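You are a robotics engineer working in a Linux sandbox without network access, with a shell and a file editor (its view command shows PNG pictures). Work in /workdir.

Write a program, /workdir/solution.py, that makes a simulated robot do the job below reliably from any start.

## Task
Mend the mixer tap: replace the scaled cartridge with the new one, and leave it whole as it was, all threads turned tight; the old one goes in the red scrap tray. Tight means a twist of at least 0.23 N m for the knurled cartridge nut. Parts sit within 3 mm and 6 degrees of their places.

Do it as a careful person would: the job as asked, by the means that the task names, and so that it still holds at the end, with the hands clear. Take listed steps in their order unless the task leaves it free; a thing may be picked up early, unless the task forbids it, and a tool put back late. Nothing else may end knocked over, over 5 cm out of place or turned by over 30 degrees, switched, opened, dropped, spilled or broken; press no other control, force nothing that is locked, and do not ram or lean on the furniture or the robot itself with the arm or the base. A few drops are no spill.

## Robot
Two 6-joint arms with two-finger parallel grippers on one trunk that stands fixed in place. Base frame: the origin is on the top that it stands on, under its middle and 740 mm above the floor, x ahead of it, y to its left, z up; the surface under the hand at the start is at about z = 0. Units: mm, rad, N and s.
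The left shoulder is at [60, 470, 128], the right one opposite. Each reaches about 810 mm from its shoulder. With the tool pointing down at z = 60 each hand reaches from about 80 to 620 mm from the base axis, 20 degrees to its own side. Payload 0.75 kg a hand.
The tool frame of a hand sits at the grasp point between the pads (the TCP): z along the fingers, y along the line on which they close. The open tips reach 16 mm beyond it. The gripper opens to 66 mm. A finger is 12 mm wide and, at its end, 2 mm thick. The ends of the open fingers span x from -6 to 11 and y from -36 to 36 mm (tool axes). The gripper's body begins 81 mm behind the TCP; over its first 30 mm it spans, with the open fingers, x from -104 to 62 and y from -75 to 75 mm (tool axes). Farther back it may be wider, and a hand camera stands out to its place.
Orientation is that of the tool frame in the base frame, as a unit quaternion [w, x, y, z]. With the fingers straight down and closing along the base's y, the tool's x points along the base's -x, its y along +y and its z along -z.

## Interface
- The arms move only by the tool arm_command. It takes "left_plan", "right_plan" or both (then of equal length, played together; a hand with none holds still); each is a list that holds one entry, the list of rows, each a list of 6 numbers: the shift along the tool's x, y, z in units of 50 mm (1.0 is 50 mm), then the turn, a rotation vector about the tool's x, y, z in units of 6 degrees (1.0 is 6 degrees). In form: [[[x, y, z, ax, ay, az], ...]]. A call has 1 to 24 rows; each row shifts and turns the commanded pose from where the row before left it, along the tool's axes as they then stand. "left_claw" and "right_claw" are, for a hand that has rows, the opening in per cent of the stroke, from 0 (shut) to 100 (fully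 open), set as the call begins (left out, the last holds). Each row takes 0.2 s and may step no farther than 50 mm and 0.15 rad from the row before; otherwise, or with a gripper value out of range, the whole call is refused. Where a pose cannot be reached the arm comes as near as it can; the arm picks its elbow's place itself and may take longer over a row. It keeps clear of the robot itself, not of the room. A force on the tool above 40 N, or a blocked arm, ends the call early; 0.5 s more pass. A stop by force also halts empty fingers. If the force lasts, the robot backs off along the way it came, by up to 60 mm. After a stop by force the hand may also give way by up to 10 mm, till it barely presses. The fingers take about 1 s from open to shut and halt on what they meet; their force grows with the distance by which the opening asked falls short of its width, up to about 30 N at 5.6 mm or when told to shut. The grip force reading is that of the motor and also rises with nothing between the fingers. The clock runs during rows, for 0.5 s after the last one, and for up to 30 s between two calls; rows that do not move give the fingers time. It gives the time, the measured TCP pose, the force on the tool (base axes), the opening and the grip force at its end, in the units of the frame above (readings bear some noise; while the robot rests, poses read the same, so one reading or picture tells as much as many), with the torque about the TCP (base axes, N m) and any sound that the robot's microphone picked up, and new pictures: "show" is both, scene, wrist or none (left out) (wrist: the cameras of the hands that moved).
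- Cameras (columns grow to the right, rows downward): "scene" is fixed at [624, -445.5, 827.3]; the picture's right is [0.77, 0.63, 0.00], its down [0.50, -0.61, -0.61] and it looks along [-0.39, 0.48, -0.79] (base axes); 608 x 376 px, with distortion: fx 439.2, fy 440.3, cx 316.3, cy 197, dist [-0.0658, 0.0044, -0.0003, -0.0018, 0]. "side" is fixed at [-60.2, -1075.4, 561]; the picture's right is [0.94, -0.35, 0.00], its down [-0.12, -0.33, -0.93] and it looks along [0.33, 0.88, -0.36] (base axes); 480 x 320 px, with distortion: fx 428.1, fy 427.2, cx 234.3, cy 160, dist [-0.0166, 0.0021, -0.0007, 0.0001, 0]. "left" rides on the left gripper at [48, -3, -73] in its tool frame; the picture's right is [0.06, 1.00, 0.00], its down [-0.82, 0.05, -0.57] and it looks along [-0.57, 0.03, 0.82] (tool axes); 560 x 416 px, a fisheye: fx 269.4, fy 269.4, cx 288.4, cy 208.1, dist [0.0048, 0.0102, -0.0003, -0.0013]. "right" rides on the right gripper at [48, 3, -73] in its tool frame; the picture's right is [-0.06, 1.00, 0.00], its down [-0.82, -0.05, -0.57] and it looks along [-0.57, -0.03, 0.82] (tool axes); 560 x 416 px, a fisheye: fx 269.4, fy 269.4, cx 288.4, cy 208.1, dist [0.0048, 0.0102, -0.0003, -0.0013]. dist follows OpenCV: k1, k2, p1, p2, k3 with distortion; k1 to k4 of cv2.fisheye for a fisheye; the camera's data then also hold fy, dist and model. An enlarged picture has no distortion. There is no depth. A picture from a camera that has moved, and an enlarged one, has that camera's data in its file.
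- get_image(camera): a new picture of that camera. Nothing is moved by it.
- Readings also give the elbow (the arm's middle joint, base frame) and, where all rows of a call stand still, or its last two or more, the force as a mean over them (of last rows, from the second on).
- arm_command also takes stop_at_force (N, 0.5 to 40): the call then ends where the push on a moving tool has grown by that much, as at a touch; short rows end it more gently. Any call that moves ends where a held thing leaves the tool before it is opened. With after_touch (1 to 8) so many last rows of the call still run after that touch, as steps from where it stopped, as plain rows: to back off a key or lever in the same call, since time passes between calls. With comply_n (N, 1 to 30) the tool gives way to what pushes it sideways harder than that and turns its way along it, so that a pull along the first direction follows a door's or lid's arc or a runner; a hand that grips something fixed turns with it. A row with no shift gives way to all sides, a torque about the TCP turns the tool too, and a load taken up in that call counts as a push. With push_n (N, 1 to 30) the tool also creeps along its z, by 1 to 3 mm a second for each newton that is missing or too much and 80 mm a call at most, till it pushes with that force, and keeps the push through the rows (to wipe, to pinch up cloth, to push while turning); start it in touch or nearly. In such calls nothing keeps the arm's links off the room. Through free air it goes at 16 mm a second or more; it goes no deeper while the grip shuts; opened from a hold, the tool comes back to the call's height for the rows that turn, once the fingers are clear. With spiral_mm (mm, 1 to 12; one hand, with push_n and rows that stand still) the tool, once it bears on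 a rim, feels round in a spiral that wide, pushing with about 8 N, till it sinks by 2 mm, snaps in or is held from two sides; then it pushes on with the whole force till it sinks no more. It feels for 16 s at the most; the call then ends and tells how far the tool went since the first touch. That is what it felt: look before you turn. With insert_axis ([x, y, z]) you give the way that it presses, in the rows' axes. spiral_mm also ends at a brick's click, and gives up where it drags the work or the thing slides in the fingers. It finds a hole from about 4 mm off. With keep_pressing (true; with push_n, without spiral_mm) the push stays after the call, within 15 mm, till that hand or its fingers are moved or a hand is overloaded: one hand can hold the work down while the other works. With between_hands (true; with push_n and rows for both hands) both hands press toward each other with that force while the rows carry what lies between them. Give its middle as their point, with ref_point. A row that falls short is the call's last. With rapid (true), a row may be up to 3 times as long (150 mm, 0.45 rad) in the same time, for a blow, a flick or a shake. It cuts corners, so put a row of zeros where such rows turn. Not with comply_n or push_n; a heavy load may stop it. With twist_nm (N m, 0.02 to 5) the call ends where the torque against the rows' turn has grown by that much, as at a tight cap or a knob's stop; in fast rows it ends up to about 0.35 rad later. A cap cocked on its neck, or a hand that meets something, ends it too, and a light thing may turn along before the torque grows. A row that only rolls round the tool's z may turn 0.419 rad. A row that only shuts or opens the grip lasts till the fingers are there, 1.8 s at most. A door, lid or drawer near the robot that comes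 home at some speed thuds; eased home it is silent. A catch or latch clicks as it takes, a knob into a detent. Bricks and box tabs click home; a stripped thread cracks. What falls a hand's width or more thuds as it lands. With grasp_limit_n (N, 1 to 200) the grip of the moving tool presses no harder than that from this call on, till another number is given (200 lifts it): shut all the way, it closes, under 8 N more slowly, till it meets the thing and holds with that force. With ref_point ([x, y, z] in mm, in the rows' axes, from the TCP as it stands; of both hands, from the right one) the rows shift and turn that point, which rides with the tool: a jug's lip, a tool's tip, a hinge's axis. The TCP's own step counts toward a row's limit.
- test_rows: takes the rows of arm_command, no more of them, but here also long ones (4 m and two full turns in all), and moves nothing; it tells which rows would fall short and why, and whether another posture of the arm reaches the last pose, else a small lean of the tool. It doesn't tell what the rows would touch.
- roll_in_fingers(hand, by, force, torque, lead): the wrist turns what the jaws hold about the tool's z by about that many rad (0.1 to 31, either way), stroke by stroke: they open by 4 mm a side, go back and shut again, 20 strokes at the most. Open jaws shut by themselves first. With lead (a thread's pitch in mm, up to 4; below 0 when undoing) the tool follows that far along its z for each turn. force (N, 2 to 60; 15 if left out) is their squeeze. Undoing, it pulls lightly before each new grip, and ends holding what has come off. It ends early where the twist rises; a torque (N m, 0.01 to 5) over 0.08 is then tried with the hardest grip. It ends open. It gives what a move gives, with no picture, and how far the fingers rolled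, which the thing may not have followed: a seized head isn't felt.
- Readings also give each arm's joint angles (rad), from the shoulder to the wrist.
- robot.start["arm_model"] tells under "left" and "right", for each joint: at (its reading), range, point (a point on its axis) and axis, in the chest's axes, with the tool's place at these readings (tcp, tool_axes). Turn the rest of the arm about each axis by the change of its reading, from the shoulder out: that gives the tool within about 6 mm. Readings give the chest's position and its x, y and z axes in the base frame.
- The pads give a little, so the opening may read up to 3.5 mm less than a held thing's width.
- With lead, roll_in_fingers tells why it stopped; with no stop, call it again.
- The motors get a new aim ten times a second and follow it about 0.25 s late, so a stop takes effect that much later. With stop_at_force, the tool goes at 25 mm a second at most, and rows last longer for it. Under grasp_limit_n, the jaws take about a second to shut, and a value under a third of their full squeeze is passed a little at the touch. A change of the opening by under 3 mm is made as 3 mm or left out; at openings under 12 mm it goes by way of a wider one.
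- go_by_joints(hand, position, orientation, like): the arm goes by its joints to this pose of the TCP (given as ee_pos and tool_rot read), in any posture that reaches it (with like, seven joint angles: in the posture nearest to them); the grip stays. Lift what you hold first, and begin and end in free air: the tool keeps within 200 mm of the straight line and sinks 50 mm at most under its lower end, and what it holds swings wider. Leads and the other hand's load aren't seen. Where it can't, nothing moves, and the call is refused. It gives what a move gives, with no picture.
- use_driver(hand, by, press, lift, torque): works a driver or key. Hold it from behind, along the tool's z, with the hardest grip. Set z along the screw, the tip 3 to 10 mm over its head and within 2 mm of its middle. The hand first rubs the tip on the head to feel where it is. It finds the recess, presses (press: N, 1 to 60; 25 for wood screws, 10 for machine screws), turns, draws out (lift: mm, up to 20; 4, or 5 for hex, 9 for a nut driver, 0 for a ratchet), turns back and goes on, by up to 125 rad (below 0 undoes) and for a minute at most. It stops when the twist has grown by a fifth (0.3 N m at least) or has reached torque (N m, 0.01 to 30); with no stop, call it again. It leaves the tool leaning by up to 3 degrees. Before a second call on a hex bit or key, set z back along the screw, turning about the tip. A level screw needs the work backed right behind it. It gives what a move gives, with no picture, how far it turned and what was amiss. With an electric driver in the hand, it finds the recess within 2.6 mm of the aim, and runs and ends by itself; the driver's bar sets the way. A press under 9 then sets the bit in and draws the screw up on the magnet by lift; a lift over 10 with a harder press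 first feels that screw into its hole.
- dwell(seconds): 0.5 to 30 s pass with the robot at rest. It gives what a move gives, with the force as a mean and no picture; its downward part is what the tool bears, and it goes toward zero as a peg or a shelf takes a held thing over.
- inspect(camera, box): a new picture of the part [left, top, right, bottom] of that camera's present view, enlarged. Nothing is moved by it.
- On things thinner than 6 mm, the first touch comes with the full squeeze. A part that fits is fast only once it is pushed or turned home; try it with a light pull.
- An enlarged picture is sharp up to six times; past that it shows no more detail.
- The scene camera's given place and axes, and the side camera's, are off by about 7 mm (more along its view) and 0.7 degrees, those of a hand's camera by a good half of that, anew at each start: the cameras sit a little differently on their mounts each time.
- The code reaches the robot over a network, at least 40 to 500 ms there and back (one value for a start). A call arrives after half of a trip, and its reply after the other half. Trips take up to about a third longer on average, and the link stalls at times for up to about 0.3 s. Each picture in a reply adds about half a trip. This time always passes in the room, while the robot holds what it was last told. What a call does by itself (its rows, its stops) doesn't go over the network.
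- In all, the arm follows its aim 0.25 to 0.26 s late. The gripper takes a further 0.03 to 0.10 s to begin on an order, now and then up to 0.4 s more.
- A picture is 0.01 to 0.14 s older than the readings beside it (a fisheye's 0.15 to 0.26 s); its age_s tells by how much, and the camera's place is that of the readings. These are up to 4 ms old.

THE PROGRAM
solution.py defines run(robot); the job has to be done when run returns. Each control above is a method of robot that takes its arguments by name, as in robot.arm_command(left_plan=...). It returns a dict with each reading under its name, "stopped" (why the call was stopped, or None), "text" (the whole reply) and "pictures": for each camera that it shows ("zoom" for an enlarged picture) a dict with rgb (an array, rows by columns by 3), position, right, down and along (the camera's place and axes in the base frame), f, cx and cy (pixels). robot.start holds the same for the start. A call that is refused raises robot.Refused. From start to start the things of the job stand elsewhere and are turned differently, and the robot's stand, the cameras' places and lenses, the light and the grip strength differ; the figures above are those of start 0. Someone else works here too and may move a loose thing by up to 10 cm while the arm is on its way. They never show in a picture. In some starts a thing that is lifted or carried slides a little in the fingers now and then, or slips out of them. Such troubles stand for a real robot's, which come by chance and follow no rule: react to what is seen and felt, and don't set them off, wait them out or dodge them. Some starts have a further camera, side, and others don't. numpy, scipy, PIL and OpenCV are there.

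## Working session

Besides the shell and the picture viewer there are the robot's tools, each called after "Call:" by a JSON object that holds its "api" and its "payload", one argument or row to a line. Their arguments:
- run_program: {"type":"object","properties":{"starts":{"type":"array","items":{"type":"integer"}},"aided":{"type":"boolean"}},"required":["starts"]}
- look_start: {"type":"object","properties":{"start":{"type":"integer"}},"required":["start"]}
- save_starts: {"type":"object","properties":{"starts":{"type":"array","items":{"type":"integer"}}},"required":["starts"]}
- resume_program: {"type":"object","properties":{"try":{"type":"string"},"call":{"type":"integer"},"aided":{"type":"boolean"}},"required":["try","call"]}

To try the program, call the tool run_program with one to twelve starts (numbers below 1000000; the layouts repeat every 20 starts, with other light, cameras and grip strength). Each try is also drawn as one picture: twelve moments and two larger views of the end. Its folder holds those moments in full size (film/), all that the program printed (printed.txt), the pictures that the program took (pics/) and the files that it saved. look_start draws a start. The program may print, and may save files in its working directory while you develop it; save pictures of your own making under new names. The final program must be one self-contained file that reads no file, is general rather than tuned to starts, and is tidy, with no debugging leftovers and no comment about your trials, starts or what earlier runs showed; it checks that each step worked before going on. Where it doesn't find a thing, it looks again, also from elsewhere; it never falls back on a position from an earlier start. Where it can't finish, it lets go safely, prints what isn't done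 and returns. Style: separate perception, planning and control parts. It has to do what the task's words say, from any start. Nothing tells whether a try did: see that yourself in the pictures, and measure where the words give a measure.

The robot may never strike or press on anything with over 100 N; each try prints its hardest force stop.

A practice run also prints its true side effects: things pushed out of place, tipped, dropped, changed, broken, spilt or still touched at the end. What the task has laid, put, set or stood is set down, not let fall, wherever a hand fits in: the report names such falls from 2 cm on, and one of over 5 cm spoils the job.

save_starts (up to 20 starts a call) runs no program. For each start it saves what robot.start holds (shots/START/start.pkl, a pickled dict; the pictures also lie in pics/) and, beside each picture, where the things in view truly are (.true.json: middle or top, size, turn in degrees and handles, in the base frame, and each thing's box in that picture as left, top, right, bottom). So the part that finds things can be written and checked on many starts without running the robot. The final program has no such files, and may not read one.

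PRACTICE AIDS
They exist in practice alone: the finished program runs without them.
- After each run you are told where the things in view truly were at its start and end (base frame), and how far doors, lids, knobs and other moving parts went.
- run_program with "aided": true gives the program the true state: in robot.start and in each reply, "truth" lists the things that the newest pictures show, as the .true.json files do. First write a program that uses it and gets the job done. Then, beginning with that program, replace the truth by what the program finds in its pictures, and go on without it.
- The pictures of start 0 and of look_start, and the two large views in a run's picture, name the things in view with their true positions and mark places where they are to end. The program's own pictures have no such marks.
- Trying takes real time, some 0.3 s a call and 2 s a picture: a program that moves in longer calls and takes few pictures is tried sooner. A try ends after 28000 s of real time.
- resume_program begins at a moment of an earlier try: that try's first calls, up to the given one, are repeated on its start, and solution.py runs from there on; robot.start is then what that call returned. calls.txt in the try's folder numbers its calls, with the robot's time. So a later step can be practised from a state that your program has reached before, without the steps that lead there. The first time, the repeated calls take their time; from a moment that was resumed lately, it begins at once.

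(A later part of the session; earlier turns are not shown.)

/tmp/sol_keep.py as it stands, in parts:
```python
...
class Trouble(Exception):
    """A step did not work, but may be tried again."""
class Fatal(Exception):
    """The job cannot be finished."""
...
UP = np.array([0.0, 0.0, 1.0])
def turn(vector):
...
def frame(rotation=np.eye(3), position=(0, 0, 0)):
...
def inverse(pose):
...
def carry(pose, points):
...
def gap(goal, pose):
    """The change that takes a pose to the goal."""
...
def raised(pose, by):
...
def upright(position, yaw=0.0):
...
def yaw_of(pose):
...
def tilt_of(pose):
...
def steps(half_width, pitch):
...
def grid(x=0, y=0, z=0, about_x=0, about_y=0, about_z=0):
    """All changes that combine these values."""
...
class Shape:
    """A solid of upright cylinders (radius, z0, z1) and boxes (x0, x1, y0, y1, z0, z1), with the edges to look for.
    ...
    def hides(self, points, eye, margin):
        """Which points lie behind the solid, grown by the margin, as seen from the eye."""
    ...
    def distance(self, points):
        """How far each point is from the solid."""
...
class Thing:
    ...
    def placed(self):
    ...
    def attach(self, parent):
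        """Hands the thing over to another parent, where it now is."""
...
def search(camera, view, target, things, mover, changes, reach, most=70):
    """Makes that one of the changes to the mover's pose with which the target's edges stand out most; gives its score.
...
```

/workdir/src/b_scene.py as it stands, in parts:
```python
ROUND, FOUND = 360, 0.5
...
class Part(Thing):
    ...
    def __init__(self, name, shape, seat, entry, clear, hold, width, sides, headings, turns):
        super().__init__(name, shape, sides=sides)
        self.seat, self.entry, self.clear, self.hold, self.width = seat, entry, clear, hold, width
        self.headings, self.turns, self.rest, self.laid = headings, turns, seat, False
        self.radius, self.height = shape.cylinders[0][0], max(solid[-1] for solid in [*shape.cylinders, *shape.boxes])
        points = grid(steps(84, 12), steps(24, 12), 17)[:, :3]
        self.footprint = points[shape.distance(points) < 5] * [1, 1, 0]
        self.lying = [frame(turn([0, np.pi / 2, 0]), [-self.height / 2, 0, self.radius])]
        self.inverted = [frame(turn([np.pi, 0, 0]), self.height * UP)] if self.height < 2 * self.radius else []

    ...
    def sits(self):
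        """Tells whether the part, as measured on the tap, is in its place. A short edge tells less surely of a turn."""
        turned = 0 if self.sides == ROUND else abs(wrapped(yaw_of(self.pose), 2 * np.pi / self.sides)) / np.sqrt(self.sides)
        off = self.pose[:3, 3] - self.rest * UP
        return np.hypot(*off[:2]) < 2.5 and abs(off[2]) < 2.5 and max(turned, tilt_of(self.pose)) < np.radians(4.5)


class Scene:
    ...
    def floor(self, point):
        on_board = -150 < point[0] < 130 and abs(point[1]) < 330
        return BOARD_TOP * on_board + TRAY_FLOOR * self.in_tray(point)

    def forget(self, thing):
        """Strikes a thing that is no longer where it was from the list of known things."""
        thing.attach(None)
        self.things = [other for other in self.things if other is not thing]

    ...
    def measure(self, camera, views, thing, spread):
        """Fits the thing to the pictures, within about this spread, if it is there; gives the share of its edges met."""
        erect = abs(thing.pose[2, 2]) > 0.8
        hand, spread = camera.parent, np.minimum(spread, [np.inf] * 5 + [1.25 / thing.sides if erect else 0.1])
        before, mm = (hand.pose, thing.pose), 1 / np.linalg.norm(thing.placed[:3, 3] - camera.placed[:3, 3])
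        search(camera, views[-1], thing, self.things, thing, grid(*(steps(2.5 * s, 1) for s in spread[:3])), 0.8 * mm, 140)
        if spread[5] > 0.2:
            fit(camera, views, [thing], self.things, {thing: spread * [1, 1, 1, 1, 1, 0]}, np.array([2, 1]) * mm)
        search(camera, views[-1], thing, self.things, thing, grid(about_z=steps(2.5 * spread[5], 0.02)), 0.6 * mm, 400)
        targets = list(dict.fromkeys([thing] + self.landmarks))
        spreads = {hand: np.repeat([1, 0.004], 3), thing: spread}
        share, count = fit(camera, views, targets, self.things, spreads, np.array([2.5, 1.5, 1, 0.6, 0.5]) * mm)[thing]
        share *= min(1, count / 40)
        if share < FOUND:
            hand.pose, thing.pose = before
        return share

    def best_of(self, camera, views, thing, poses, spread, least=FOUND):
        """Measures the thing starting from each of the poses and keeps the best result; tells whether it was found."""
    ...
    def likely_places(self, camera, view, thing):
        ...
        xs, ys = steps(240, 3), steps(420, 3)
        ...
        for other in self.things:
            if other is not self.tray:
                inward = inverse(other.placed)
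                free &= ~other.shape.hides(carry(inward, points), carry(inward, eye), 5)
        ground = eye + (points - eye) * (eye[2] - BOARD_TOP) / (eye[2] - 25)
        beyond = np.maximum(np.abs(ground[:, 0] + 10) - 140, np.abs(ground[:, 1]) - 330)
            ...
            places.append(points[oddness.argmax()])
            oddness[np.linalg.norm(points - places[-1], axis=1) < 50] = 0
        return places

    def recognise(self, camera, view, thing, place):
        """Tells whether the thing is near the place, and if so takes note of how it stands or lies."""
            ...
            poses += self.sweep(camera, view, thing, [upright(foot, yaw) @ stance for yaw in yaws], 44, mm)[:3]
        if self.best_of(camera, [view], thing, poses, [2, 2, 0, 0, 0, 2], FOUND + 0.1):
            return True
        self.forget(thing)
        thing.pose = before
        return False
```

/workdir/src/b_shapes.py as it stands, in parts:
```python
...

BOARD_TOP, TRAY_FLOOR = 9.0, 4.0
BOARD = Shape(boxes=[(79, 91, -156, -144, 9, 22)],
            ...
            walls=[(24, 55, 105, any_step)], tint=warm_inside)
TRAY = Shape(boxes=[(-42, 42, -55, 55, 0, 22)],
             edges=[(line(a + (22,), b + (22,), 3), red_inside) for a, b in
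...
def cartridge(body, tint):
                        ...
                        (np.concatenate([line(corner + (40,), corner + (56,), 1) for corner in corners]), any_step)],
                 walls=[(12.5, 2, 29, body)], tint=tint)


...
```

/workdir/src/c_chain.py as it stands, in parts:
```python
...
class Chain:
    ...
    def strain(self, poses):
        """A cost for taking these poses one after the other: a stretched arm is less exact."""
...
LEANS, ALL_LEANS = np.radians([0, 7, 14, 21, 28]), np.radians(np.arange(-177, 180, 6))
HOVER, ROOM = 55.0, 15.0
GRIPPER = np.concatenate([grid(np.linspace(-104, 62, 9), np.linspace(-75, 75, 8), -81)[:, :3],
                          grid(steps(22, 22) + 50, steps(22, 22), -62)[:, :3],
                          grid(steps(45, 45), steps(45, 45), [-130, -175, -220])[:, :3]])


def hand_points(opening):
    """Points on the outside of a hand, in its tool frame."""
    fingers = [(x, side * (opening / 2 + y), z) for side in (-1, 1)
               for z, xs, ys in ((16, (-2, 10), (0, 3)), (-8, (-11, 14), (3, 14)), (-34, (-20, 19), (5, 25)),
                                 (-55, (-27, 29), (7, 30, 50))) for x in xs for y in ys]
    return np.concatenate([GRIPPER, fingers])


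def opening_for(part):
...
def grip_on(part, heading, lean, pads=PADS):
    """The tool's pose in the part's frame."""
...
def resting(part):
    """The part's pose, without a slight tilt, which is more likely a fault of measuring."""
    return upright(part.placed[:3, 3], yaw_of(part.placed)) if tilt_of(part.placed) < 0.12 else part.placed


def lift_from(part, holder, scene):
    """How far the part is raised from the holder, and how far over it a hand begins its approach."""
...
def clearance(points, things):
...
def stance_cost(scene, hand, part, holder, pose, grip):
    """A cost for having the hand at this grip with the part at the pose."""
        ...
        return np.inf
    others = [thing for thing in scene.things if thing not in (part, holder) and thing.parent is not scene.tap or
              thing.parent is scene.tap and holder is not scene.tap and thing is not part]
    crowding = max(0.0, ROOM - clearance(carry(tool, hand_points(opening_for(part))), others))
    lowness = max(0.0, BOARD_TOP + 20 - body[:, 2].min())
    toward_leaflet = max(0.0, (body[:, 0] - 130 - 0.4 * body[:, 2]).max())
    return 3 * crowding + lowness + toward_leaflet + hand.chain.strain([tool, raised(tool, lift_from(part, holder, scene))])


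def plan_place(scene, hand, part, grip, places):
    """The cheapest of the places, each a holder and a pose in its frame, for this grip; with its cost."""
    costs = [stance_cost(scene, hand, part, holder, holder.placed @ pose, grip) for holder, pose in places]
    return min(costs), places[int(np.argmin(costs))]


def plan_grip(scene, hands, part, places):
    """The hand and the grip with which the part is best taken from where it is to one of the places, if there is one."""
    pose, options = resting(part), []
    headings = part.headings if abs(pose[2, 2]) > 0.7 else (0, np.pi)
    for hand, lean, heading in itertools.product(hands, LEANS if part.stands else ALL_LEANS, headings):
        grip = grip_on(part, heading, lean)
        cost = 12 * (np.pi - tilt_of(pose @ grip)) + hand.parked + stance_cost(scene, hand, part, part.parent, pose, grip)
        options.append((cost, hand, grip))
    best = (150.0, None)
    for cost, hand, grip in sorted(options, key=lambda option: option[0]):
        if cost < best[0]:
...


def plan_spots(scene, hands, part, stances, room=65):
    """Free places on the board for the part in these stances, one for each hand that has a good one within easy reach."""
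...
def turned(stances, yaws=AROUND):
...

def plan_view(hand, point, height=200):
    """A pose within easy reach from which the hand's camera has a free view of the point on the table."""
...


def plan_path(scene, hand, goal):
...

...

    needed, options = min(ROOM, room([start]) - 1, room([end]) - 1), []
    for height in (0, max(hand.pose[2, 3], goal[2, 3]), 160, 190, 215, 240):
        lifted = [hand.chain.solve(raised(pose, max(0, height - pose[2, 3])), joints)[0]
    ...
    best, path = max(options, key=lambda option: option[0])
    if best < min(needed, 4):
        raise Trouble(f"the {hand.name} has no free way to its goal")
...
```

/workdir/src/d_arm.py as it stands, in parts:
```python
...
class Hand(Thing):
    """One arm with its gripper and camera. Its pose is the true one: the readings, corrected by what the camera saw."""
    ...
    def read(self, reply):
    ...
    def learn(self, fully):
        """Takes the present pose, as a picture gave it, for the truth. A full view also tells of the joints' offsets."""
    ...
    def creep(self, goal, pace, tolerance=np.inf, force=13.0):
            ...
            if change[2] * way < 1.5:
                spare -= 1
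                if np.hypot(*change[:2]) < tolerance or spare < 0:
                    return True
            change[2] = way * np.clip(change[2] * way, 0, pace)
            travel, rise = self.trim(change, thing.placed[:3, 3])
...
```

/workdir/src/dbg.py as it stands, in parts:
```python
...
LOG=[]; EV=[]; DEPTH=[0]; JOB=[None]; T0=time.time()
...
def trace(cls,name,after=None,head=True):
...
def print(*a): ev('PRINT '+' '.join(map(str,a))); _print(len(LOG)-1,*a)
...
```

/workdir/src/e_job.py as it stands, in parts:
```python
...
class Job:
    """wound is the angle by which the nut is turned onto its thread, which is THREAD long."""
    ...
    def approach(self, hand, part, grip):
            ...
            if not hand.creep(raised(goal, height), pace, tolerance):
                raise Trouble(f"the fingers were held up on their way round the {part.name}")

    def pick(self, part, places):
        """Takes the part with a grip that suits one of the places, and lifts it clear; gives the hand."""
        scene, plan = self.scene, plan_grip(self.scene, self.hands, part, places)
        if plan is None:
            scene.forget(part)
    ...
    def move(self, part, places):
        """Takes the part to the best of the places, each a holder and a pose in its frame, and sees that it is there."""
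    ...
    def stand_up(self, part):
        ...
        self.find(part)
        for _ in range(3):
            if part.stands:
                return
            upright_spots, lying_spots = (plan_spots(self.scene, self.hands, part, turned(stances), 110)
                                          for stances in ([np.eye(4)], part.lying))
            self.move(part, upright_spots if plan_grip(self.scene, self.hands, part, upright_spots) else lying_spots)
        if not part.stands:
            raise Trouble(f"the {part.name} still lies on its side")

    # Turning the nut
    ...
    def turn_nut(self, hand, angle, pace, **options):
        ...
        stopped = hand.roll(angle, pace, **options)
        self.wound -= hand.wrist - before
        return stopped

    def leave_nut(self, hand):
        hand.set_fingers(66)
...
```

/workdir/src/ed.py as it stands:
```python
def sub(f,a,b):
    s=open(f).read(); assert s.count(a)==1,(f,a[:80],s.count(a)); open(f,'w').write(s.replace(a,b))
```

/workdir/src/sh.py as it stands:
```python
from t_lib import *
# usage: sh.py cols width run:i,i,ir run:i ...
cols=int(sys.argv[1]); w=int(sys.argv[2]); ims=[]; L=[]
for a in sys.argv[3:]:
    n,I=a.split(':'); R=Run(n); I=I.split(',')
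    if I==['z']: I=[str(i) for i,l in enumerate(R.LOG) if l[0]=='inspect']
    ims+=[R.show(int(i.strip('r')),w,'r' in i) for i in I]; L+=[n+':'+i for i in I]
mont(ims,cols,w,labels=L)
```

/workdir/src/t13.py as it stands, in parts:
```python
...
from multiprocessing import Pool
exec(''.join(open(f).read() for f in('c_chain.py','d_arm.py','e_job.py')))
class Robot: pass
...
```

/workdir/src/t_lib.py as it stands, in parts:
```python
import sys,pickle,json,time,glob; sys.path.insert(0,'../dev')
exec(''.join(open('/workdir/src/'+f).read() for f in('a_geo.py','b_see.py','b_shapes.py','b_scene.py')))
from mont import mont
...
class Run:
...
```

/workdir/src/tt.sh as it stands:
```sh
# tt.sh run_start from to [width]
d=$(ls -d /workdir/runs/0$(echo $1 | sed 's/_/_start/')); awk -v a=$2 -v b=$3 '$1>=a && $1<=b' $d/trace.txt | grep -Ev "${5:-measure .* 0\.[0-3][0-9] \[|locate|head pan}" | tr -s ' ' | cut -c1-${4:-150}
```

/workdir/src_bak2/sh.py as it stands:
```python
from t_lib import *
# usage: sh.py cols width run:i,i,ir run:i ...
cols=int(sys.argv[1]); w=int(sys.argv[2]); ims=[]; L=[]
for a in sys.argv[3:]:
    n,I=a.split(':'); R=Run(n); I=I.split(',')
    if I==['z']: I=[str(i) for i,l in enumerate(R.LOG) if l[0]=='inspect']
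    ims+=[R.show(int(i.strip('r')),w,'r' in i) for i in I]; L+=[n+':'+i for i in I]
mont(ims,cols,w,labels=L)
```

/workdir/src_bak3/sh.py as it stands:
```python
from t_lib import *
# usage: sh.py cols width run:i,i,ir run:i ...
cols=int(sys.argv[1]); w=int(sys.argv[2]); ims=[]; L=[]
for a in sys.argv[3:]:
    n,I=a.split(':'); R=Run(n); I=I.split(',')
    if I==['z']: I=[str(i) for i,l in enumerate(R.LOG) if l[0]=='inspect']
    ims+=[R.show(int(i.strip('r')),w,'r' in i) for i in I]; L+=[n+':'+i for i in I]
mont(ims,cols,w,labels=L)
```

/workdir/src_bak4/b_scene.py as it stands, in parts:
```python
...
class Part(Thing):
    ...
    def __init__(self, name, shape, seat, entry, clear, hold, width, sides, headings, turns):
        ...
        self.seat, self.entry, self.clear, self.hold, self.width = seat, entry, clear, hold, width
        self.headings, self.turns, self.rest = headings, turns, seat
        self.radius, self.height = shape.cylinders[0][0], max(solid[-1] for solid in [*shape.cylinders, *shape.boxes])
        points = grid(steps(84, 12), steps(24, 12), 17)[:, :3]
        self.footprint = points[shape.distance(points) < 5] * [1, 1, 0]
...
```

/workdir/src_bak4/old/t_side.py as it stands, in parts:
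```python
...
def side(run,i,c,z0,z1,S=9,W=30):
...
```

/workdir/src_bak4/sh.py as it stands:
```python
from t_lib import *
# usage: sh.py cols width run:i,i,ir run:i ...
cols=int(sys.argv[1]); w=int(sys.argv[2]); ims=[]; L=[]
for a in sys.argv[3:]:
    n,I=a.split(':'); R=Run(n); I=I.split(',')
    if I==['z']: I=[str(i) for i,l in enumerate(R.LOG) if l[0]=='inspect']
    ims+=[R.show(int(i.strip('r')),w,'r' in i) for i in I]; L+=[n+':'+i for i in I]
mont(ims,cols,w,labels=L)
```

```bash
cd /workdir/src; python3 - <<'E'
from ed import sub
sub('d_arm.py','''                spare -= 1
                if np.hypot(*change[:2]) < tolerance or spare < 0:
                    return True
''','''                spare, overshot = spare - 1, change[2] * way < -2.5 - tolerance
                if spare < 0 or np.hypot(*change[:2]) < tolerance and not overshot:
                    return True
                way = -way if overshot else way
''')
sub('b_scene.py','and abs(off[2]) < 2.5 and','and off[2] < 2.5 and')
sub('e_job.py','''        self.wound -= hand.wrist - before
''','''        self.wound -= hand.wrist - before
        if hand.opening < self.scene.nut.width - 4:
            raise Trouble("the nut slipped out of the fingers")
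''')
E
sh tt.sh 43_46 302 362 170; sh tt.sh 43_52 241 246
```

```text
302 set_fingers(25) -> 25.1 at [ 10.2 102. 209.3]
302 stand_up(new cartridge)
302 seek(left hand,new cartridge)
305 measure new cartridge 0.56 [ 1.1 100.5 21.5] y-162 t90.0 d[ 0.7 0.7 0. -0. 0. -1.3]
305 measure new cartridge 0.57 [ 1.4 99.6 21.5] y-164 t90.0 d[0.2 0.6 0. 0. 0. 2.1]
305 recognise(camera,new cartridge) [-15. 96. 25.] False
306 measure new cartridge 0.54 [ -70.1 -196.6 13. ] y33 t0.0 d[ 1.9 5.4 0. 0. 0. -12.4]
306 measure new cartridge 0.56 [ -70.2 -196.7 13. ] y-32 t0.0 d[ 1.8 5.3 0. 0. 0. -3.8]
306 measure new cartridge 0.52 [ -70.2 -196.7 13. ] y-32 t0.0 d[1.8 5.3 0. 0. 0. 7.7]
306 recognise(camera,new cartridge) [ -42. -246. 25.] False
307 travel(left hand,[ 11.2 104.7 200. ],66) miss [-0.8 -0.4 4.1 -0.6 -0.7 0.1] q [ 0.84 0.26 1.33 0.07 1.61 -0.07]
307 seek(left hand,new cartridge)
310 measure new cartridge 0.59 [ 1.8 99.8 21.5] y-164 t90.0 d[-0.5 0.9 0. 0. -0. 2.4]
310 measure new cartridge 0.54 [ 1.6 100.9 21.5] y-162 t90.0 d[ 0.2 -0.8 0. -0. 0. -1.4]
310 recognise(camera,new cartridge) [-12. 96. 25.] False
311 travel(left hand,[ 70. 100. 200.],66) miss [ 0.4 1. -1.2 -0.1 0.2 -0.2] q [ 0.76 0.42 1.07 0.07 1.7 -0.06]
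311 seek(left hand,new cartridge)
314 measure new cartridge 0.48 [ 2.3 99. 21.5] y-166 t90.0 d[0. 0. 0. 0. 0. 0.]
314 measure new cartridge 0.49 [ 1.4 99.7 21.5] y-160 t90.0 d[0. 0. 0. 0. 0. 0.]
314 measure new cartridge 0.52 [-27.9 90.8 21.5] y17 t90.0 d[-0.1 -0.6 0. 0. 0. -0.1]
314 recognise(camera,new cartridge) [-12. 96. 25.] False
315 travel(left hand,[-60. 100. 200.],66) miss [-0.1 0.1 -1.2 0.4 0.7 -0. ] q [ 0.99 0.12 1.51 0.07 1.56 -0.07]
315 seek(left hand,new cartridge)
318 measure new cartridge 0.63 [ 1.1 100.6 21.5] y-163 t90.0 d[-1.1 1.6 0. 0. -0. 3.2]
318 measure new cartridge 0.69 [ 0.8 101.2 21.5] y-162 t90.0 d[-0.6 -0.5 0. 0. -0. -1.7]
318 measure new cartridge 0.69 [ 0.8 101.4 21.5] y-162 t90.0 d[ 0.5 -3. 0. 0. -0. -7.4]
318 recognise(camera,new cartridge) [-12. 96. 25.] True
318 move(new cartridge)
318 pick(new cartridge)
318 approach(right hand,new cartridge,[-5.9 0. 57.4])
322 travel(right hand,[-53.8 83.6 82.4],32) miss [ 0.8 -1.5 -3.8 -0.5 0.7 -0.4] q [ 1.4 0.82 0.87 -0.55 1.17 -1.89]
325 measure new cartridge 0.57 [ 0.2 99.3 21.5] y-161 t90.0 d[-0.6 -1.9 0. -0. 0. 1.2]
328 creep [-54. 80.5 45.4] True: 3.2/39/0.9 2.6/15/1.1 0.8/5/0.2 0.8/-1/0.2
330 measure new cartridge 0.49 [ 0.2 99.3 21.5] y-161 t90.0 d[0. 0. 0. 0. 0. 0.]
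333 measure new cartridge 0.52 [ 1.7 99.5 21.5] y-161 t90.0 d[ 1.5 0.2 0. -0. 0. -0.2]
336 creep [-52.6 80.9 27.4] False: 0.4/17/0.8 1.2/16/1.3[F10] 2.5/17/1.9[F13]
336 PRINT Trouble: the fingers were held up on their way round the new cartridge
336 recover()
337 set_fingers(57.1) -> 55.9 at [-59.2 85.2 44.8]
344 creep [-59.2 85.2 105. ] True: 0.0/-60/0.0 5.0/-56/2.8 6.6/-43/2.3 4.0/-41/1.9 0.6/-28/0.7 0.9/-15/0.2 1.4/-7/0.6 0.6/3/0.7
344 stand_up(new cartridge)
344 move(new cartridge)
344 pick(new cartridge)
344 approach(right hand,new cartridge,[-5.9 0. 57.4])
345 travel(right hand,[-52.6 80.9 82.4],32) miss [ 0.5 -2.4 -7.8 -0.9 0.2 -0.6] q [ 1.4 0.79 0.92 -0.56 1.12 -1.88]
348 measure new cartridge 0.55 [ 0.2 99.1 21.5] y-161 t90.0 d[-1.5 -0.5 0. -0. 0. 0.1]
351 creep [-54. 80.3 45.4] True: 1.9/42/1.1 1.0/24/0.3 0.8/4/0.4 0.3/-2/0.2
353 measure new cartridge 0.44 [ 0.2 99.1 21.5] y-161 t90.0 d[0. 0. 0. 0. 0. 0.]
356 measure new cartridge 0.47 [ 0.2 99.1 21.5] y-161 t90.0 d[0. 0. 0. 0. 0. 0.]
356 PRINT Trouble: the new cartridge is not where it was
356 recover()
357 set_fingers(57.1) -> 55.9 at [-60.1 85.1 42.8]
241 PRINT DROP new cartridge [ 93. 122. 22.] tilt 90
241 PRINT Trouble: the new cartridge slipped out of the fingers
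241 recover()
242 set_fingers(25) -> 25.1 at [ 49.7 111.2 205.4]
242 stand_up(new cartridge)
242 seek(left hand,new cartridge)
245 measure new cartridge 0.64 [ 69.8 113.4 21.5] y19 t90.0 d[-0.4 -1. 0. -0. -0. 2.1]
245 measure new cartridge 0.64 [ 70.4 112.4 21.5] y19 t90.0 d[-0.8 0.7 0. -0. 0. -3.6]
245 measure new cartridge 0.42 [ 72. 108.6 21.5] y34 t90.0 d[0. 0. 0. 0. 0. 0.]
245 recognise(camera,new cartridge) [ 84. 117. 25.] True
245 move(new cartridge)
245 pick(new cartridge)
245 PRINT Trouble: no hand can take the new cartridge from where it is
245 recover()
246 set_fingers(50.1) -> 50.2 at [ 50.1 112.3 205.6]
246 stand_up(new cartridge)
246 seek(left hand,new cartridge)
```

```bash
cd /workdir/src; python3 crop.py new 4 380 43_46:318,325,333,333r 43_52:245,245r 2>&1 | tail -2; cp ../v/a.png ../v/b.png; python3 sh.py 4 380 43_46:324r,332r 43_40:211r,212 ; python3 - <<'E'
import cv2,numpy as np
a,b=cv2.imread('/workdir/v/a.png'),cv2.imread('/workdir/v/b.png')
cv2.imwrite('/workdir/v/a.png',np.vstack([b,a]))
E
```

```text
(no output)
```

View /workdir/v/a.png

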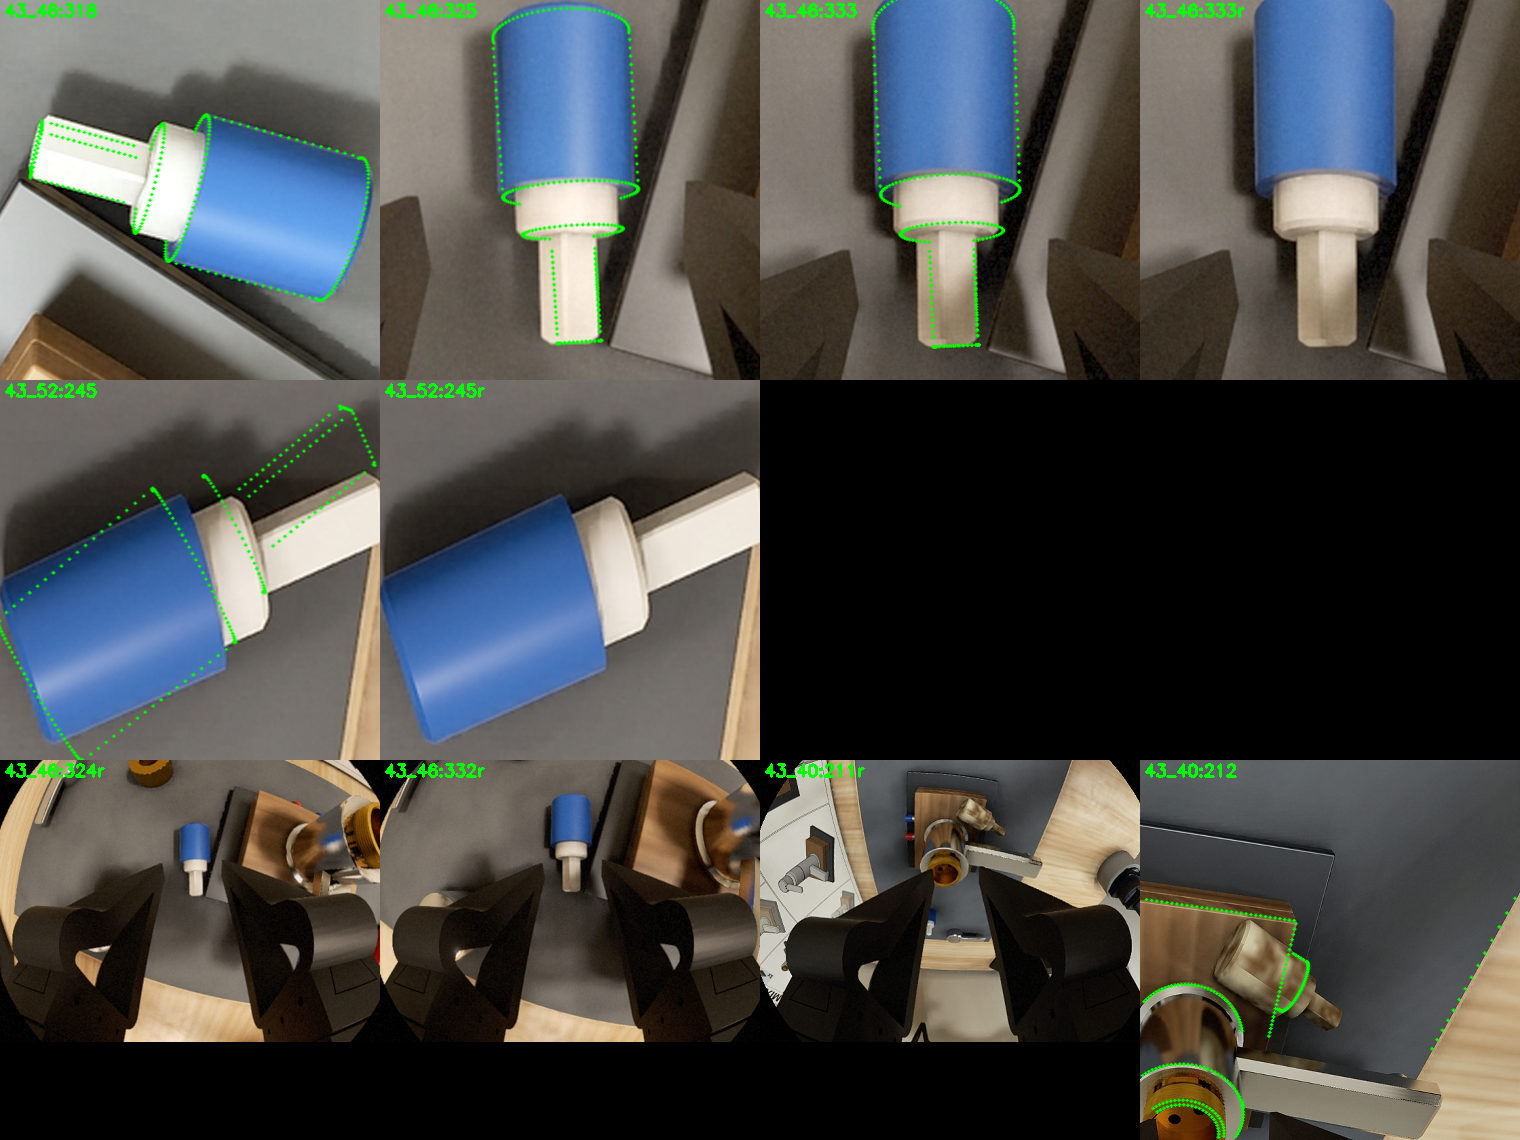

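```bash
cd /workdir/src; cat >> t_lib.py <<'E'
def job_at(R,i):
    """a Job with the scene and the hands as they were before call i"""
    g=globals()
    if 'Job' not in g: exec(''.join(open('/workdir/src/'+f).read() for f in('c_chain.py','d_arm.py','e_job.py')),g)
    class Rb: Refused=RuntimeError
    rb=Rb(); st=dict(R.LOG[0][2]); st['pictures']={c:dict(p,rgb=cv2.imdecode(p['rgb'],1)) for c,p in st['pictures'].items()}; rb.start=st
    S=R.LOG[i][3]; r=next(l[2] for l in R.LOG[i-1::-1] if 'left_ee_pos' in l[2]); J=Job(rb); sc=J.scene
    o=next(l for l in open(R.dir+'/trace.txt') if 'locate' in l); base=None
    ee=np.array(st['left_ee_pos'])+st['right_ee_pos']; S0=next(l[3] for l in R.LOG if l[3] and 'left hand' in l[3]); d=(ee-S0['left hand'][0][:3,3]-S0['right hand'][0][:3,3])/2
    base=inverse(upright([220+50*round((d[0]-220)/50),-20+50*round((d[1]+20)/50),0]))
    N={t.name:t for t in vars(sc).values() if isinstance(t,Thing)}
    for h in('left','right'):
        H=N[h+' hand']=Hand(rb,h,base,st); H.read(r); H.pose=S[h+' hand'][0]; H.learn(False); H.camera.pose=S[h+' hand'][1]; J.hands.append(H)
    sc.things=[N[n] for n in S if not n.endswith('hand')]
    for t in sc.things: t.pose,t.parent=S[t.name][0],N.get(S[t.name][1])
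    return J
E
cat > k4.py <<'E'
from t_lib import *
R=Run('43_52'); J=job_at(R,246); sc=J.scene; p=sc.new; sc.things.append(p); p.parent=None; p.pose=upright([69.8,113.4,21.5],np.radians(19))@frame(turn([0,np.pi/2,0]))
print([(t.name,t.placed[:3,3]) for t in sc.things])
for st in ([np.eye(4)],p.lying):
    sp=plan_spots(sc,J.hands,p,turned(st),110); print(len(sp),sp[0][1][:3,3],sp[-1][1][:3,3])
    for h in J.hands:
        for hd in (0,np.pi):
            row=[]
            for lean in ALL_LEANS:
                g=grip_on(p,hd,lean); c=stance_cost(sc,h,p,None,p.placed,g)
                if c<np.inf: row.append('%d:%d+%.0f'%(57.3*lean,min(c,999),min(999,plan_place(sc,h,p,g,sp)[0])))
            print(h.side,round(hd),' '.join(row))
E
python3 k4.py
```

```text
[('board', array([0., 0., 0.])), ('tap', array([ 0.16, -0.01,  0.  ])), ('lever', array([-40.17, 159.17,   8.42])), ('cover', array([-39.92, 279.31,   9.12])), ('nut', array([ 58.87, 278.92,   9.94])), ('old cartridge', array([ -60.92, -205.43,   13.5 ])), ('scrap tray', array([ -65.31, -206.12,    9.  ])), ('new cartridge', array([ 69.8, 113.4,  21.5]))]Traceback (most recent call last):
  File "/workdir/src/k4.py", line 5, in <module>
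    sp=plan_spots(sc,J.hands,p,turned(st),110); print(len(sp),sp[0][1][:3,3],sp[-1][1][:3,3])
       ^^^^^^^^^^
NameError: name 'plan_spots' is not defined
```

```bash
cd /workdir/src; python3 - <<'E'
from ed import sub
sub('t_lib.py',"'b_shapes.py','b_scene.py')))","'b_shapes.py','b_scene.py','c_chain.py','d_arm.py','e_job.py')))")
sub('t_lib.py',"""    g=globals()
    if 'Job' not in g: exec(''.join(open('/workdir/src/'+f).read() for f in('c_chain.py','d_arm.py','e_job.py')),g)
""","")
E
python3 k4.py | tail -n +2
```

```text
12 [  80. -260.    9.] [  80. -260.    9.]
left 0 51:142+916 57:127+437 63:119+999 69:110+999 75:99+999 81:87+999 87:75+999 93:62+999 99:48+999 105:34+999 111:18+999 117:3+999 123:1+999 129:14+999 135:52+999
left 3 -129:50+999 -123:46+999 -117:45+999 -111:45+999 -105:35+999 -99:23+999 -93:19+999 -87:29+999 -81:40+999 -75:51+999 -69:61+999 -63:70+999 -57:79+473 -51:102+899 -45:136+999
right 0 51:999+1 57:999+1 63:999+999 69:999+999 75:999+999 81:999+999 87:999+999 93:999+999 99:999+999 105:999+999 111:999+999 117:999+999 123:999+999 129:999+999 135:999+999
right 3 -129:999+999 -123:999+999 -117:999+999 -111:999+999 -105:999+999 -99:999+999 -93:999+999 -87:999+999 -81:999+999 -75:999+999 -69:999+999 -63:999+999 -57:999+11 -51:999+1 -45:999+1
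12 [  51.4 -260.    21.5] [  55.23 -245.7    21.5 ]
left 0 51:142+999 57:127+999 63:119+999 69:110+999 75:99+999 81:87+999 87:75+999 93:62+999 99:48+999 105:34+999 111:18+999 117:3+999 123:1+999 129:14+999 135:52+999
left 3 -129:50+999 -123:46+999 -117:45+999 -111:45+999 -105:35+999 -99:23+999 -93:19+999 -87:29+999 -81:40+999 -75:51+999 -69:61+999 -63:70+999 -57:79+999 -51:102+999 -45:136+661
right 0 51:999+6 57:999+1 63:999+1 69:999+0 75:999+0 81:999+0 87:999+1 93:999+1 99:999+1 105:999+1 111:999+1 117:999+0 123:999+1 129:999+1 135:999+7
right 3 -129:999+6 -123:999+1 -117:999+1 -111:999+1 -105:999+1 -99:999+1 -93:999+1 -87:999+1 -81:999+1 -75:999+1 -69:999+0 -63:999+0 -57:999+0 -51:999+1 -45:999+7
```

```bash
cd /workdir/src; python3 - <<'E'
from ed import sub
# shapes
sub('b_shapes.py','BOARD_TOP, TRAY_FLOOR = 9.0, 4.0','BOARD_TOP, TRAY_FLOOR, BLOCK_TOP = 9.0, 4.0, 44.0')
sub('b_shapes.py','TRAY = Shape(boxes=[(-42, 42, -55, 55, 0, 22)],','''TRAY = Shape(boxes=[(-42, -38, -55, 55, 0, 22), (38, 42, -55, 55, 0, 22), (-42, 42, -55, -51, 0, 22), (-42, 42, 51, 55, 0, 22)],''')
sub('b_shapes.py','walls=[(12.5, 2, 29, body)], tint=tint)','walls=[(12.5, 2, 29, body), (9.3, 31, 36, any_step)], tint=tint)')
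# scene
sub('b_scene.py','''        on_board = -150 < point[0] < 130 and abs(point[1]) < 330
''','''        """The height of what a thing at this point would rest on."""
        if point[2] > BLOCK_TOP:
            return BLOCK_TOP
        on_board = -150 < point[0] < 130 and abs(point[1]) < 330
''')
sub('b_scene.py','''        search(camera, views[-1], thing, self.things, thing, grid(about_z=steps(2.5 * spread[5], 0.02)), 0.6 * mm, 400)
''','''        search(camera, views[-1], thing, self.things, thing, grid(about_z=steps(2.5 * spread[5], 0.02)), 0.6 * mm, 400)
        if not erect and thing.sides == 4 and thing.parent is None:
            rolls = np.outer(steps(np.pi / 4, 0.1), np.r_[0, 0, 0, thing.pose[:3, 2]])
            search(camera, views[-1], thing, self.things, thing, rolls, 0.6 * mm, 400)
''')
sub('b_scene.py','''            if other is not self.tray:
                inward = inverse(other.placed)
                free &= ~other.shape.hides(carry(inward, points), carry(inward, eye), 5)
''','''            inward = inverse(other.placed)
            free &= ~other.shape.hides(carry(inward, points), carry(inward, eye), 5)
''')
sub('b_scene.py','''            oddness[np.linalg.norm(points - places[-1], axis=1) < 50] = 0
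        return places
''','''            oddness[np.linalg.norm(points - places[-1], axis=1) < 50] = 0
        ledge = carry(self.tap.pose, [0, np.copysign(42, eye[1] - self.tap.pose[1, 3]), BLOCK_TOP + 16])
        return places + [ledge] * bool(thing.pose[2, 3] > BLOCK_TOP - 5 and np.linalg.norm(ledge - eye) < 300)
''')
sub('b_scene.py','''        if self.best_of(camera, [view], thing, poses, [2, 2, 0, 0, 0, 2], FOUND + 0.1):
            return True
''','''        poses = [pose for pose in poses if self.has_room(thing, pose)]
        if self.best_of(camera, [view], thing, poses, [2, 2, 0, 0, 0, 2], FOUND + 0.1):
            return True
''')
sub('b_scene.py','''    def forget(self, thing):''','''    def has_room(self, thing, pose):
        """Tells whether the thing could rest at the pose: not inside the tap, and not in the air beside it."""
        way = self.tap.shape.distance(carry(inverse(self.tap.pose) @ pose, thing.shape.middle[None]))[0]
        return 6 < way and (way < 35 or carry(pose, thing.shape.middle)[2] < BLOCK_TOP)

    def forget(self, thing):''')
sub('b_scene.py','''self.rest, self.laid = headings, turns, seat, False
''','''self.rest = headings, turns, seat
        self.laid, self.failed_grips = False, []
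''')
# planning
sub('c_chain.py','''GRIPPER = np.concatenate([grid(np.linspace(-104, 62, 9), np.linspace(-75, 75, 8), -81)[:, :3],
                          grid(steps(22, 22) + 50, steps(22, 22), -62)[:, :3],
                          grid(steps(45, 45), steps(45, 45), [-130, -175, -220])[:, :3]])


def hand_points(opening):
    """Points on the outside of a hand, in its tool frame."""
    fingers = [(x, side * (opening / 2 + y), z) for side in (-1, 1)
               for z, xs, ys in ((16, (-2, 10), (0, 3)), (-8, (-11, 14), (3, 14)), (-34, (-20, 19), (5, 25)),
                                 (-55, (-27, 29), (7, 30, 50))) for x in xs for y in ys]
    return np.concatenate([GRIPPER, fingers])
''','''GRIPPER = np.concatenate([grid(np.linspace(-104, 62, 9), np.linspace(-75, 75, 8), [-81, -111]),
                          grid(steps(22, 22) + 50, steps(22, 22), -62),
                          grid(steps(45, 45), steps(45, 45), [-140, -180, -220])])[:, :3]
JAW = np.concatenate([grid(np.linspace(x0, x1, 3), np.linspace(y0, y1, 3), z)[:, :3] for x0, x1, y0, y1, z in
                      [*np.linspace((-2, 10, 0, 3, 16), (-20, 19, 5, 25, -34), 5), (-24, 24, 6, 38, -45), (-27, 29, 7, 50, -55)]])


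def hand_points(opening):
    """Points on the outside of a hand, in its tool frame."""
    jaw = JAW + [0, opening / 2, 0]
    return np.concatenate([GRIPPER, jaw, jaw * [1, -1, 1]])
''')
sub('c_chain.py','''    """The part's pose, without a slight tilt, which is more likely a fault of measuring."""
    return upright(part.placed[:3, 3], yaw_of(part.placed)) if tilt_of(part.placed) < 0.12 else part.placed
''','''    """The part's pose for gripping: without a slight tilt, which is likely a fault of measuring, or a roll as it lies."""
    pose = part.placed
    if abs(pose[2, 2]) < 0.7:
        return pose @ upright((0, 0, 0), np.arctan2(-pose[2, 1], -pose[2, 0]))
    return upright(pose[:3, 3], yaw_of(pose)) if tilt_of(pose) < 0.12 else pose
''')
sub('c_chain.py','''    others = [thing for thing in scene.things if thing not in (part, holder) and thing.parent is not scene.tap or
              thing.parent is scene.tap and holder is not scene.tap and thing is not part]
    crowding = max(0.0, ROOM - clearance(carry(tool, hand_points(opening_for(part))), others))
    lowness = max(0.0, BOARD_TOP + 20 - body[:, 2].min())
    toward_leaflet = max(0.0, (body[:, 0] - 130 - 0.4 * body[:, 2]).max())
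    return 3 * crowding + lowness + toward_leaflet + hand.chain.strain([tool, raised(tool, lift_from(part, holder, scene))])
''','''    others = [thing for thing in scene.things
              if thing is not part and not (holder is scene.tap and scene.tap in (thing, thing.parent))]
    points, lift = carry(tool, hand_points(opening_for(part))), lift_from(part, holder, scene)
    if clearance(points + lift * UP, others) < 6:
        return np.inf
    room = min(clearance(points + rise * UP, others) for rise in (0, lift / 3, 2 * lift / 3))
    crowding = 3 * max(0.0, ROOM - room) + 20 * max(0.0, 3 - room)
    lowness = max(0.0, BOARD_TOP + 20 - body[:, 2].min())
    toward_leaflet = max(0.0, (body[:, 0] - 130 - 0.4 * body[:, 2]).max())
    return crowding + lowness + toward_leaflet + hand.chain.strain([tool, raised(tool, lift)])
''')
sub('c_chain.py','''def plan_grip(scene, hands, part, places):
    """The hand and the grip with which the part is best taken from where it is to one of the places, if there is one."""
    pose, options = resting(part), []
    headings = part.headings if abs(pose[2, 2]) > 0.7 else (0, np.pi)
    for hand, lean, heading in itertools.product(hands, LEANS if part.stands else ALL_LEANS, headings):
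        grip = grip_on(part, heading, lean)
        cost = 12 * (np.pi - tilt_of(pose @ grip)) + hand.parked + stance_cost(scene, hand, part, part.parent, pose, grip)
        options.append((cost, hand, grip))
    best = (150.0, None)
''','''def plan_grip(scene, hands, part, pose, places, limit=200.0):
    """The hand and the grip with which the part is best taken from the pose to one of the places, if there is one."""
    headings, options = part.headings if abs(pose[2, 2]) > 0.7 else (0, np.pi), []
    for hand, lean, heading in itertools.product(hands, LEANS if pose[2, 2] > 0.7 else ALL_LEANS, headings):
        grip = grip_on(part, heading, lean)
        tool = pose @ grip
        cost = 12 * (np.pi - tilt_of(tool)) + hand.parked + stance_cost(scene, hand, part, part.parent, pose, grip)
        cost += sum(40 * max(0, 1 - np.linalg.norm(gap(tool, failed) / np.repeat([30, 0.6], 3))) for failed in part.failed_grips)
        options.append((cost, hand, grip))
    best = (limit, None)
''')
sub('c_chain.py','''def plan_view(''','''def plan_stand_up(scene, hands, part):
    """The places to take a fallen part to next: upright if an easy grip does that, else in a stance on the way there."""
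    def spots(stances):
        return [place for hand in hands for place in plan_spots(scene, [hand], part, turned(stances), 110)]

    places, pose = spots([np.eye(4)]), resting(part)
    if not plan_grip(scene, hands, part, pose, places, 70):
        places = [(holder, lying) for holder, lying in spots(part.lying) if plan_grip(scene, hands, part, lying, places, 45)]
        if pose[2, 2] < -0.7 and not plan_grip(scene, hands, part, pose, places, 70):
            places = spots(part.inverted)
    return places


def plan_view(''')
sub('c_chain.py','''    needed, options = min(ROOM, room([start]) - 1, room([end]) - 1), []
''','''    least, options = min(4, room([start]) - 1), []
    needed = max(least, min(ROOM, room([start]) - 1, room([end]) - 1))
''')
sub('c_chain.py','if best < min(needed, 4):','if best < least:')
sub('c_chain.py','''    return min(costs), places[int(np.argmin(costs))]''','''    return min(zip(costs, places), key=lambda option: option[0], default=(np.inf, None))''')
# job
sub('e_job.py','''plan_grip(self.scene, self.hands, part, places)
        if plan is None:''','''plan_grip(self.scene, self.hands, part, resting(part), places)
        if plan is None:''')
sub('e_job.py','''                raise Trouble(f"the fingers were held up on their way''','''                part.failed_grips.append(goal)
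                raise Trouble(f"the fingers were held up on their way''')
sub('e_job.py','''        for _ in range(3):
            if part.stands:
                return
            upright_spots, lying_spots = (plan_spots(self.scene, self.hands, part, turned(stances), 110)
                                          for stances in ([np.eye(4)], part.lying))
            self.move(part, upright_spots if plan_grip(self.scene, self.hands, part, upright_spots) else lying_spots)
        if not part.stands:
            raise Trouble(f"the {part.name} still lies on its side")
''','''        for _ in range(5):
            if part.stands:
                return
            if part is self.scene.lever:
                raise Fatal("the lever has fallen over, and no grip can turn it back")
            self.move(part, plan_stand_up(self.scene, self.hands, part))
        raise Trouble(f"the {part.name} still lies on its side")
''')
E
cat > t21.py <<'E'
from t_lib import *
from multiprocessing import Pool
# planning for fallen parts at random poses
CASES=[('39_91',275),('39_88',300),('39_84',280),('39_86',270)]
def one(seed):
    rng=np.random.default_rng(seed); n,i=CASES[seed%4]; R=Run(n); J=job_at(R,i); sc=J.scene
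    for h in J.hands: h.load=None
    name=['new','nut','cover','new','old'][seed%5]; p=getattr(sc,name); sc.forget(p)
    if name!='new': sc.new.parent,sc.new.pose=sc.tap,upright(101*UP)
    if name=='old': sc.forget(sc.new)
    if sc.nut is not p: sc.nut.attach(None); sc.nut.pose=upright([60,280,9])
    st=(p.inverted or p.lying)[0]
    while True:
        xy=rng.uniform([-130,-250 if name=='old' else -30],[120,30 if name=='old' else 280]); on=abs(xy[0])<40 and abs(xy[1])<56
        p.pose=upright([*xy,44 if on else sc.floor(np.r_[xy,25])],rng.uniform(0,6.3))@st
        pts=carry(p.pose,[[0,0,z] for z in (5,15,25)])
        if clearance(pts,sc.things)>min(p.radius-1,11 if name in('new','old') else 11) and (on or clearance(carry(p.pose,p.shape.middle[None]),sc.things)>p.radius-6): break
    sc.things.append(p); out=f'{seed} {name} {xy.round()} '; t0=time.process_time()
    for k in range(5):
        if p.stands or (name=='old' and k): break
        places=[(sc.tray,raised(s,4)) for s in turned(p.lying)] if name=='old' else plan_stand_up(sc,J.hands,p)
        pose=resting(p); plan=plan_grip(sc,J.hands,p,pose,places)
        if plan is None: out+='NONE'; break
        h,g=plan; c=stance_cost(sc,h,p,None,pose,g); c2,(ho,po)=plan_place(sc,h,p,g,places); p.pose=ho.placed@po
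        out+=f'| {h.side[0]} {180-57.3*tilt_of(pose@g):.0f}deg c{c:.0f}+{c2:.0f} -> t{57.3*tilt_of(p.pose):.0f} '
    return out+f' cpu {time.process_time()-t0:.0f}'
if __name__=='__main__':
    for o in Pool(2).imap(one,range(int(sys.argv[1]),int(sys.argv[2]))): print(o,flush=True)
E
time python3 t21.py 0 30
```

```text
0 new [29. 54.] | l 33deg c12+11 -> t0  cpu 1
1 nut [ -2. 265.] | l 3deg c1+1 -> t180 | l 45deg c34+13 -> t90 | l 51deg c30+2 -> t0  cpu 36
2 cover [-107.  156.] | l 39deg c9+43 -> t90 | l 45deg c22+1 -> t0  cpu 17
3 new [-109.   43.] NONE cpu 10
4 old [ 106. -107.] | r 27deg c5+21 -> t90  cpu 0
5 new [ 71. 220.] | l 45deg c16+1 -> t0  cpu 2
6 nut [-36. 276.] | l 3deg c1+1 -> t180 | l 3deg c1+1 -> t180 | l 3deg c1+1 -> t180 | l 3deg c1+1 -> t180 | l 3deg c1+1 -> t180  cpu 98
7 cover [ 26. 248.] | l 27deg c33+1 -> t180 | l 45deg c20+9 -> t90 | l 51deg c11+1 -> t0  cpu 46
8 new [-48. 276.] | l 15deg c2+1 -> t90 | l 33deg c1+1 -> t0  cpu 15
9 old [ -21. -114.] | r 15deg c15+10 -> t90  cpu 1
10 new [109.  34.] | l 33deg c21+1 -> t90 | l 33deg c11+1 -> t0  cpu 16
11 nut [-123.   16.] | r 39deg c13+19 -> t90 | r 51deg c19+3 -> t0  cpu 17
12 cover [-67. 263.] | l 39deg c6+6 -> t90 | l 39deg c1+9 -> t0  cpu 22
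13 new [-65.  -6.] NONE cpu 13
14 old [ 85. -70.] | r 3deg c107+6 -> t90  cpu 1
15 new [ 43. 223.] | l 21deg c46+1 -> t90 | l 39deg c19+13 -> t0  cpu 15
16 nut [ 12. 104.] | l 21deg c0+1 -> t180 | l 9deg c0+0 -> t180 | l 3deg c1+1 -> t180 | l 3deg c1+1 -> t180 | l 3deg c1+1 -> t180  cpu 108
17 cover [81. 20.] | l 15deg c106+0 -> t180 | l 39deg c33+7 -> t90 | l 39deg c1+9 -> t0  cpu 37
18 new [-30. 192.] | l 3deg c31+1 -> t90 | l 33deg c11+1 -> t0  cpu 15
19 old [ 65. -99.] | r 9deg c31+7 -> t90  cpu 0
20 new [-60. 113.] | l 33deg c32+1 -> t0  cpu 2
21 nut [ 65. 158.] | l 45deg c26+13 -> t90 | l 51deg c30+2 -> t0  cpu 21
22 cover [ 33. 112.] | l 3deg c2+1 -> t180 | l 3deg c1+1 -> t180 | l 3deg c1+1 -> t180 | l 3deg c1+1 -> t180 | l 3deg c1+1 -> t180  cpu 100
23 new [ 43. 169.] | l 39deg c37+13 -> t0  cpu 2
24 old [ -47. -137.] | r 3deg c36+5 -> t90  cpu 1
25 new [-90. -30.] NONE cpu 12
26 nut [ 48. 222.] | l 3deg c0+1 -> t180 | l 3deg c1+1 -> t180 | l 3deg c1+1 -> t180 | l 3deg c1+1 -> t180 | l 3deg c1+1 -> t180  cpu 92
27 cover [-49. 259.] | l 3deg c0+0 -> t180 | l 45deg c7+9 -> t90 | l 51deg c11+1 -> t0  cpu 43
28 new [-122.  -14.] NONE cpu 13
29 old [-117. -108.] | r 3deg c1+5 -> t90  cpu 1
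real	6m27.611s
user	12m40.840s
sys	0m0.465s
```

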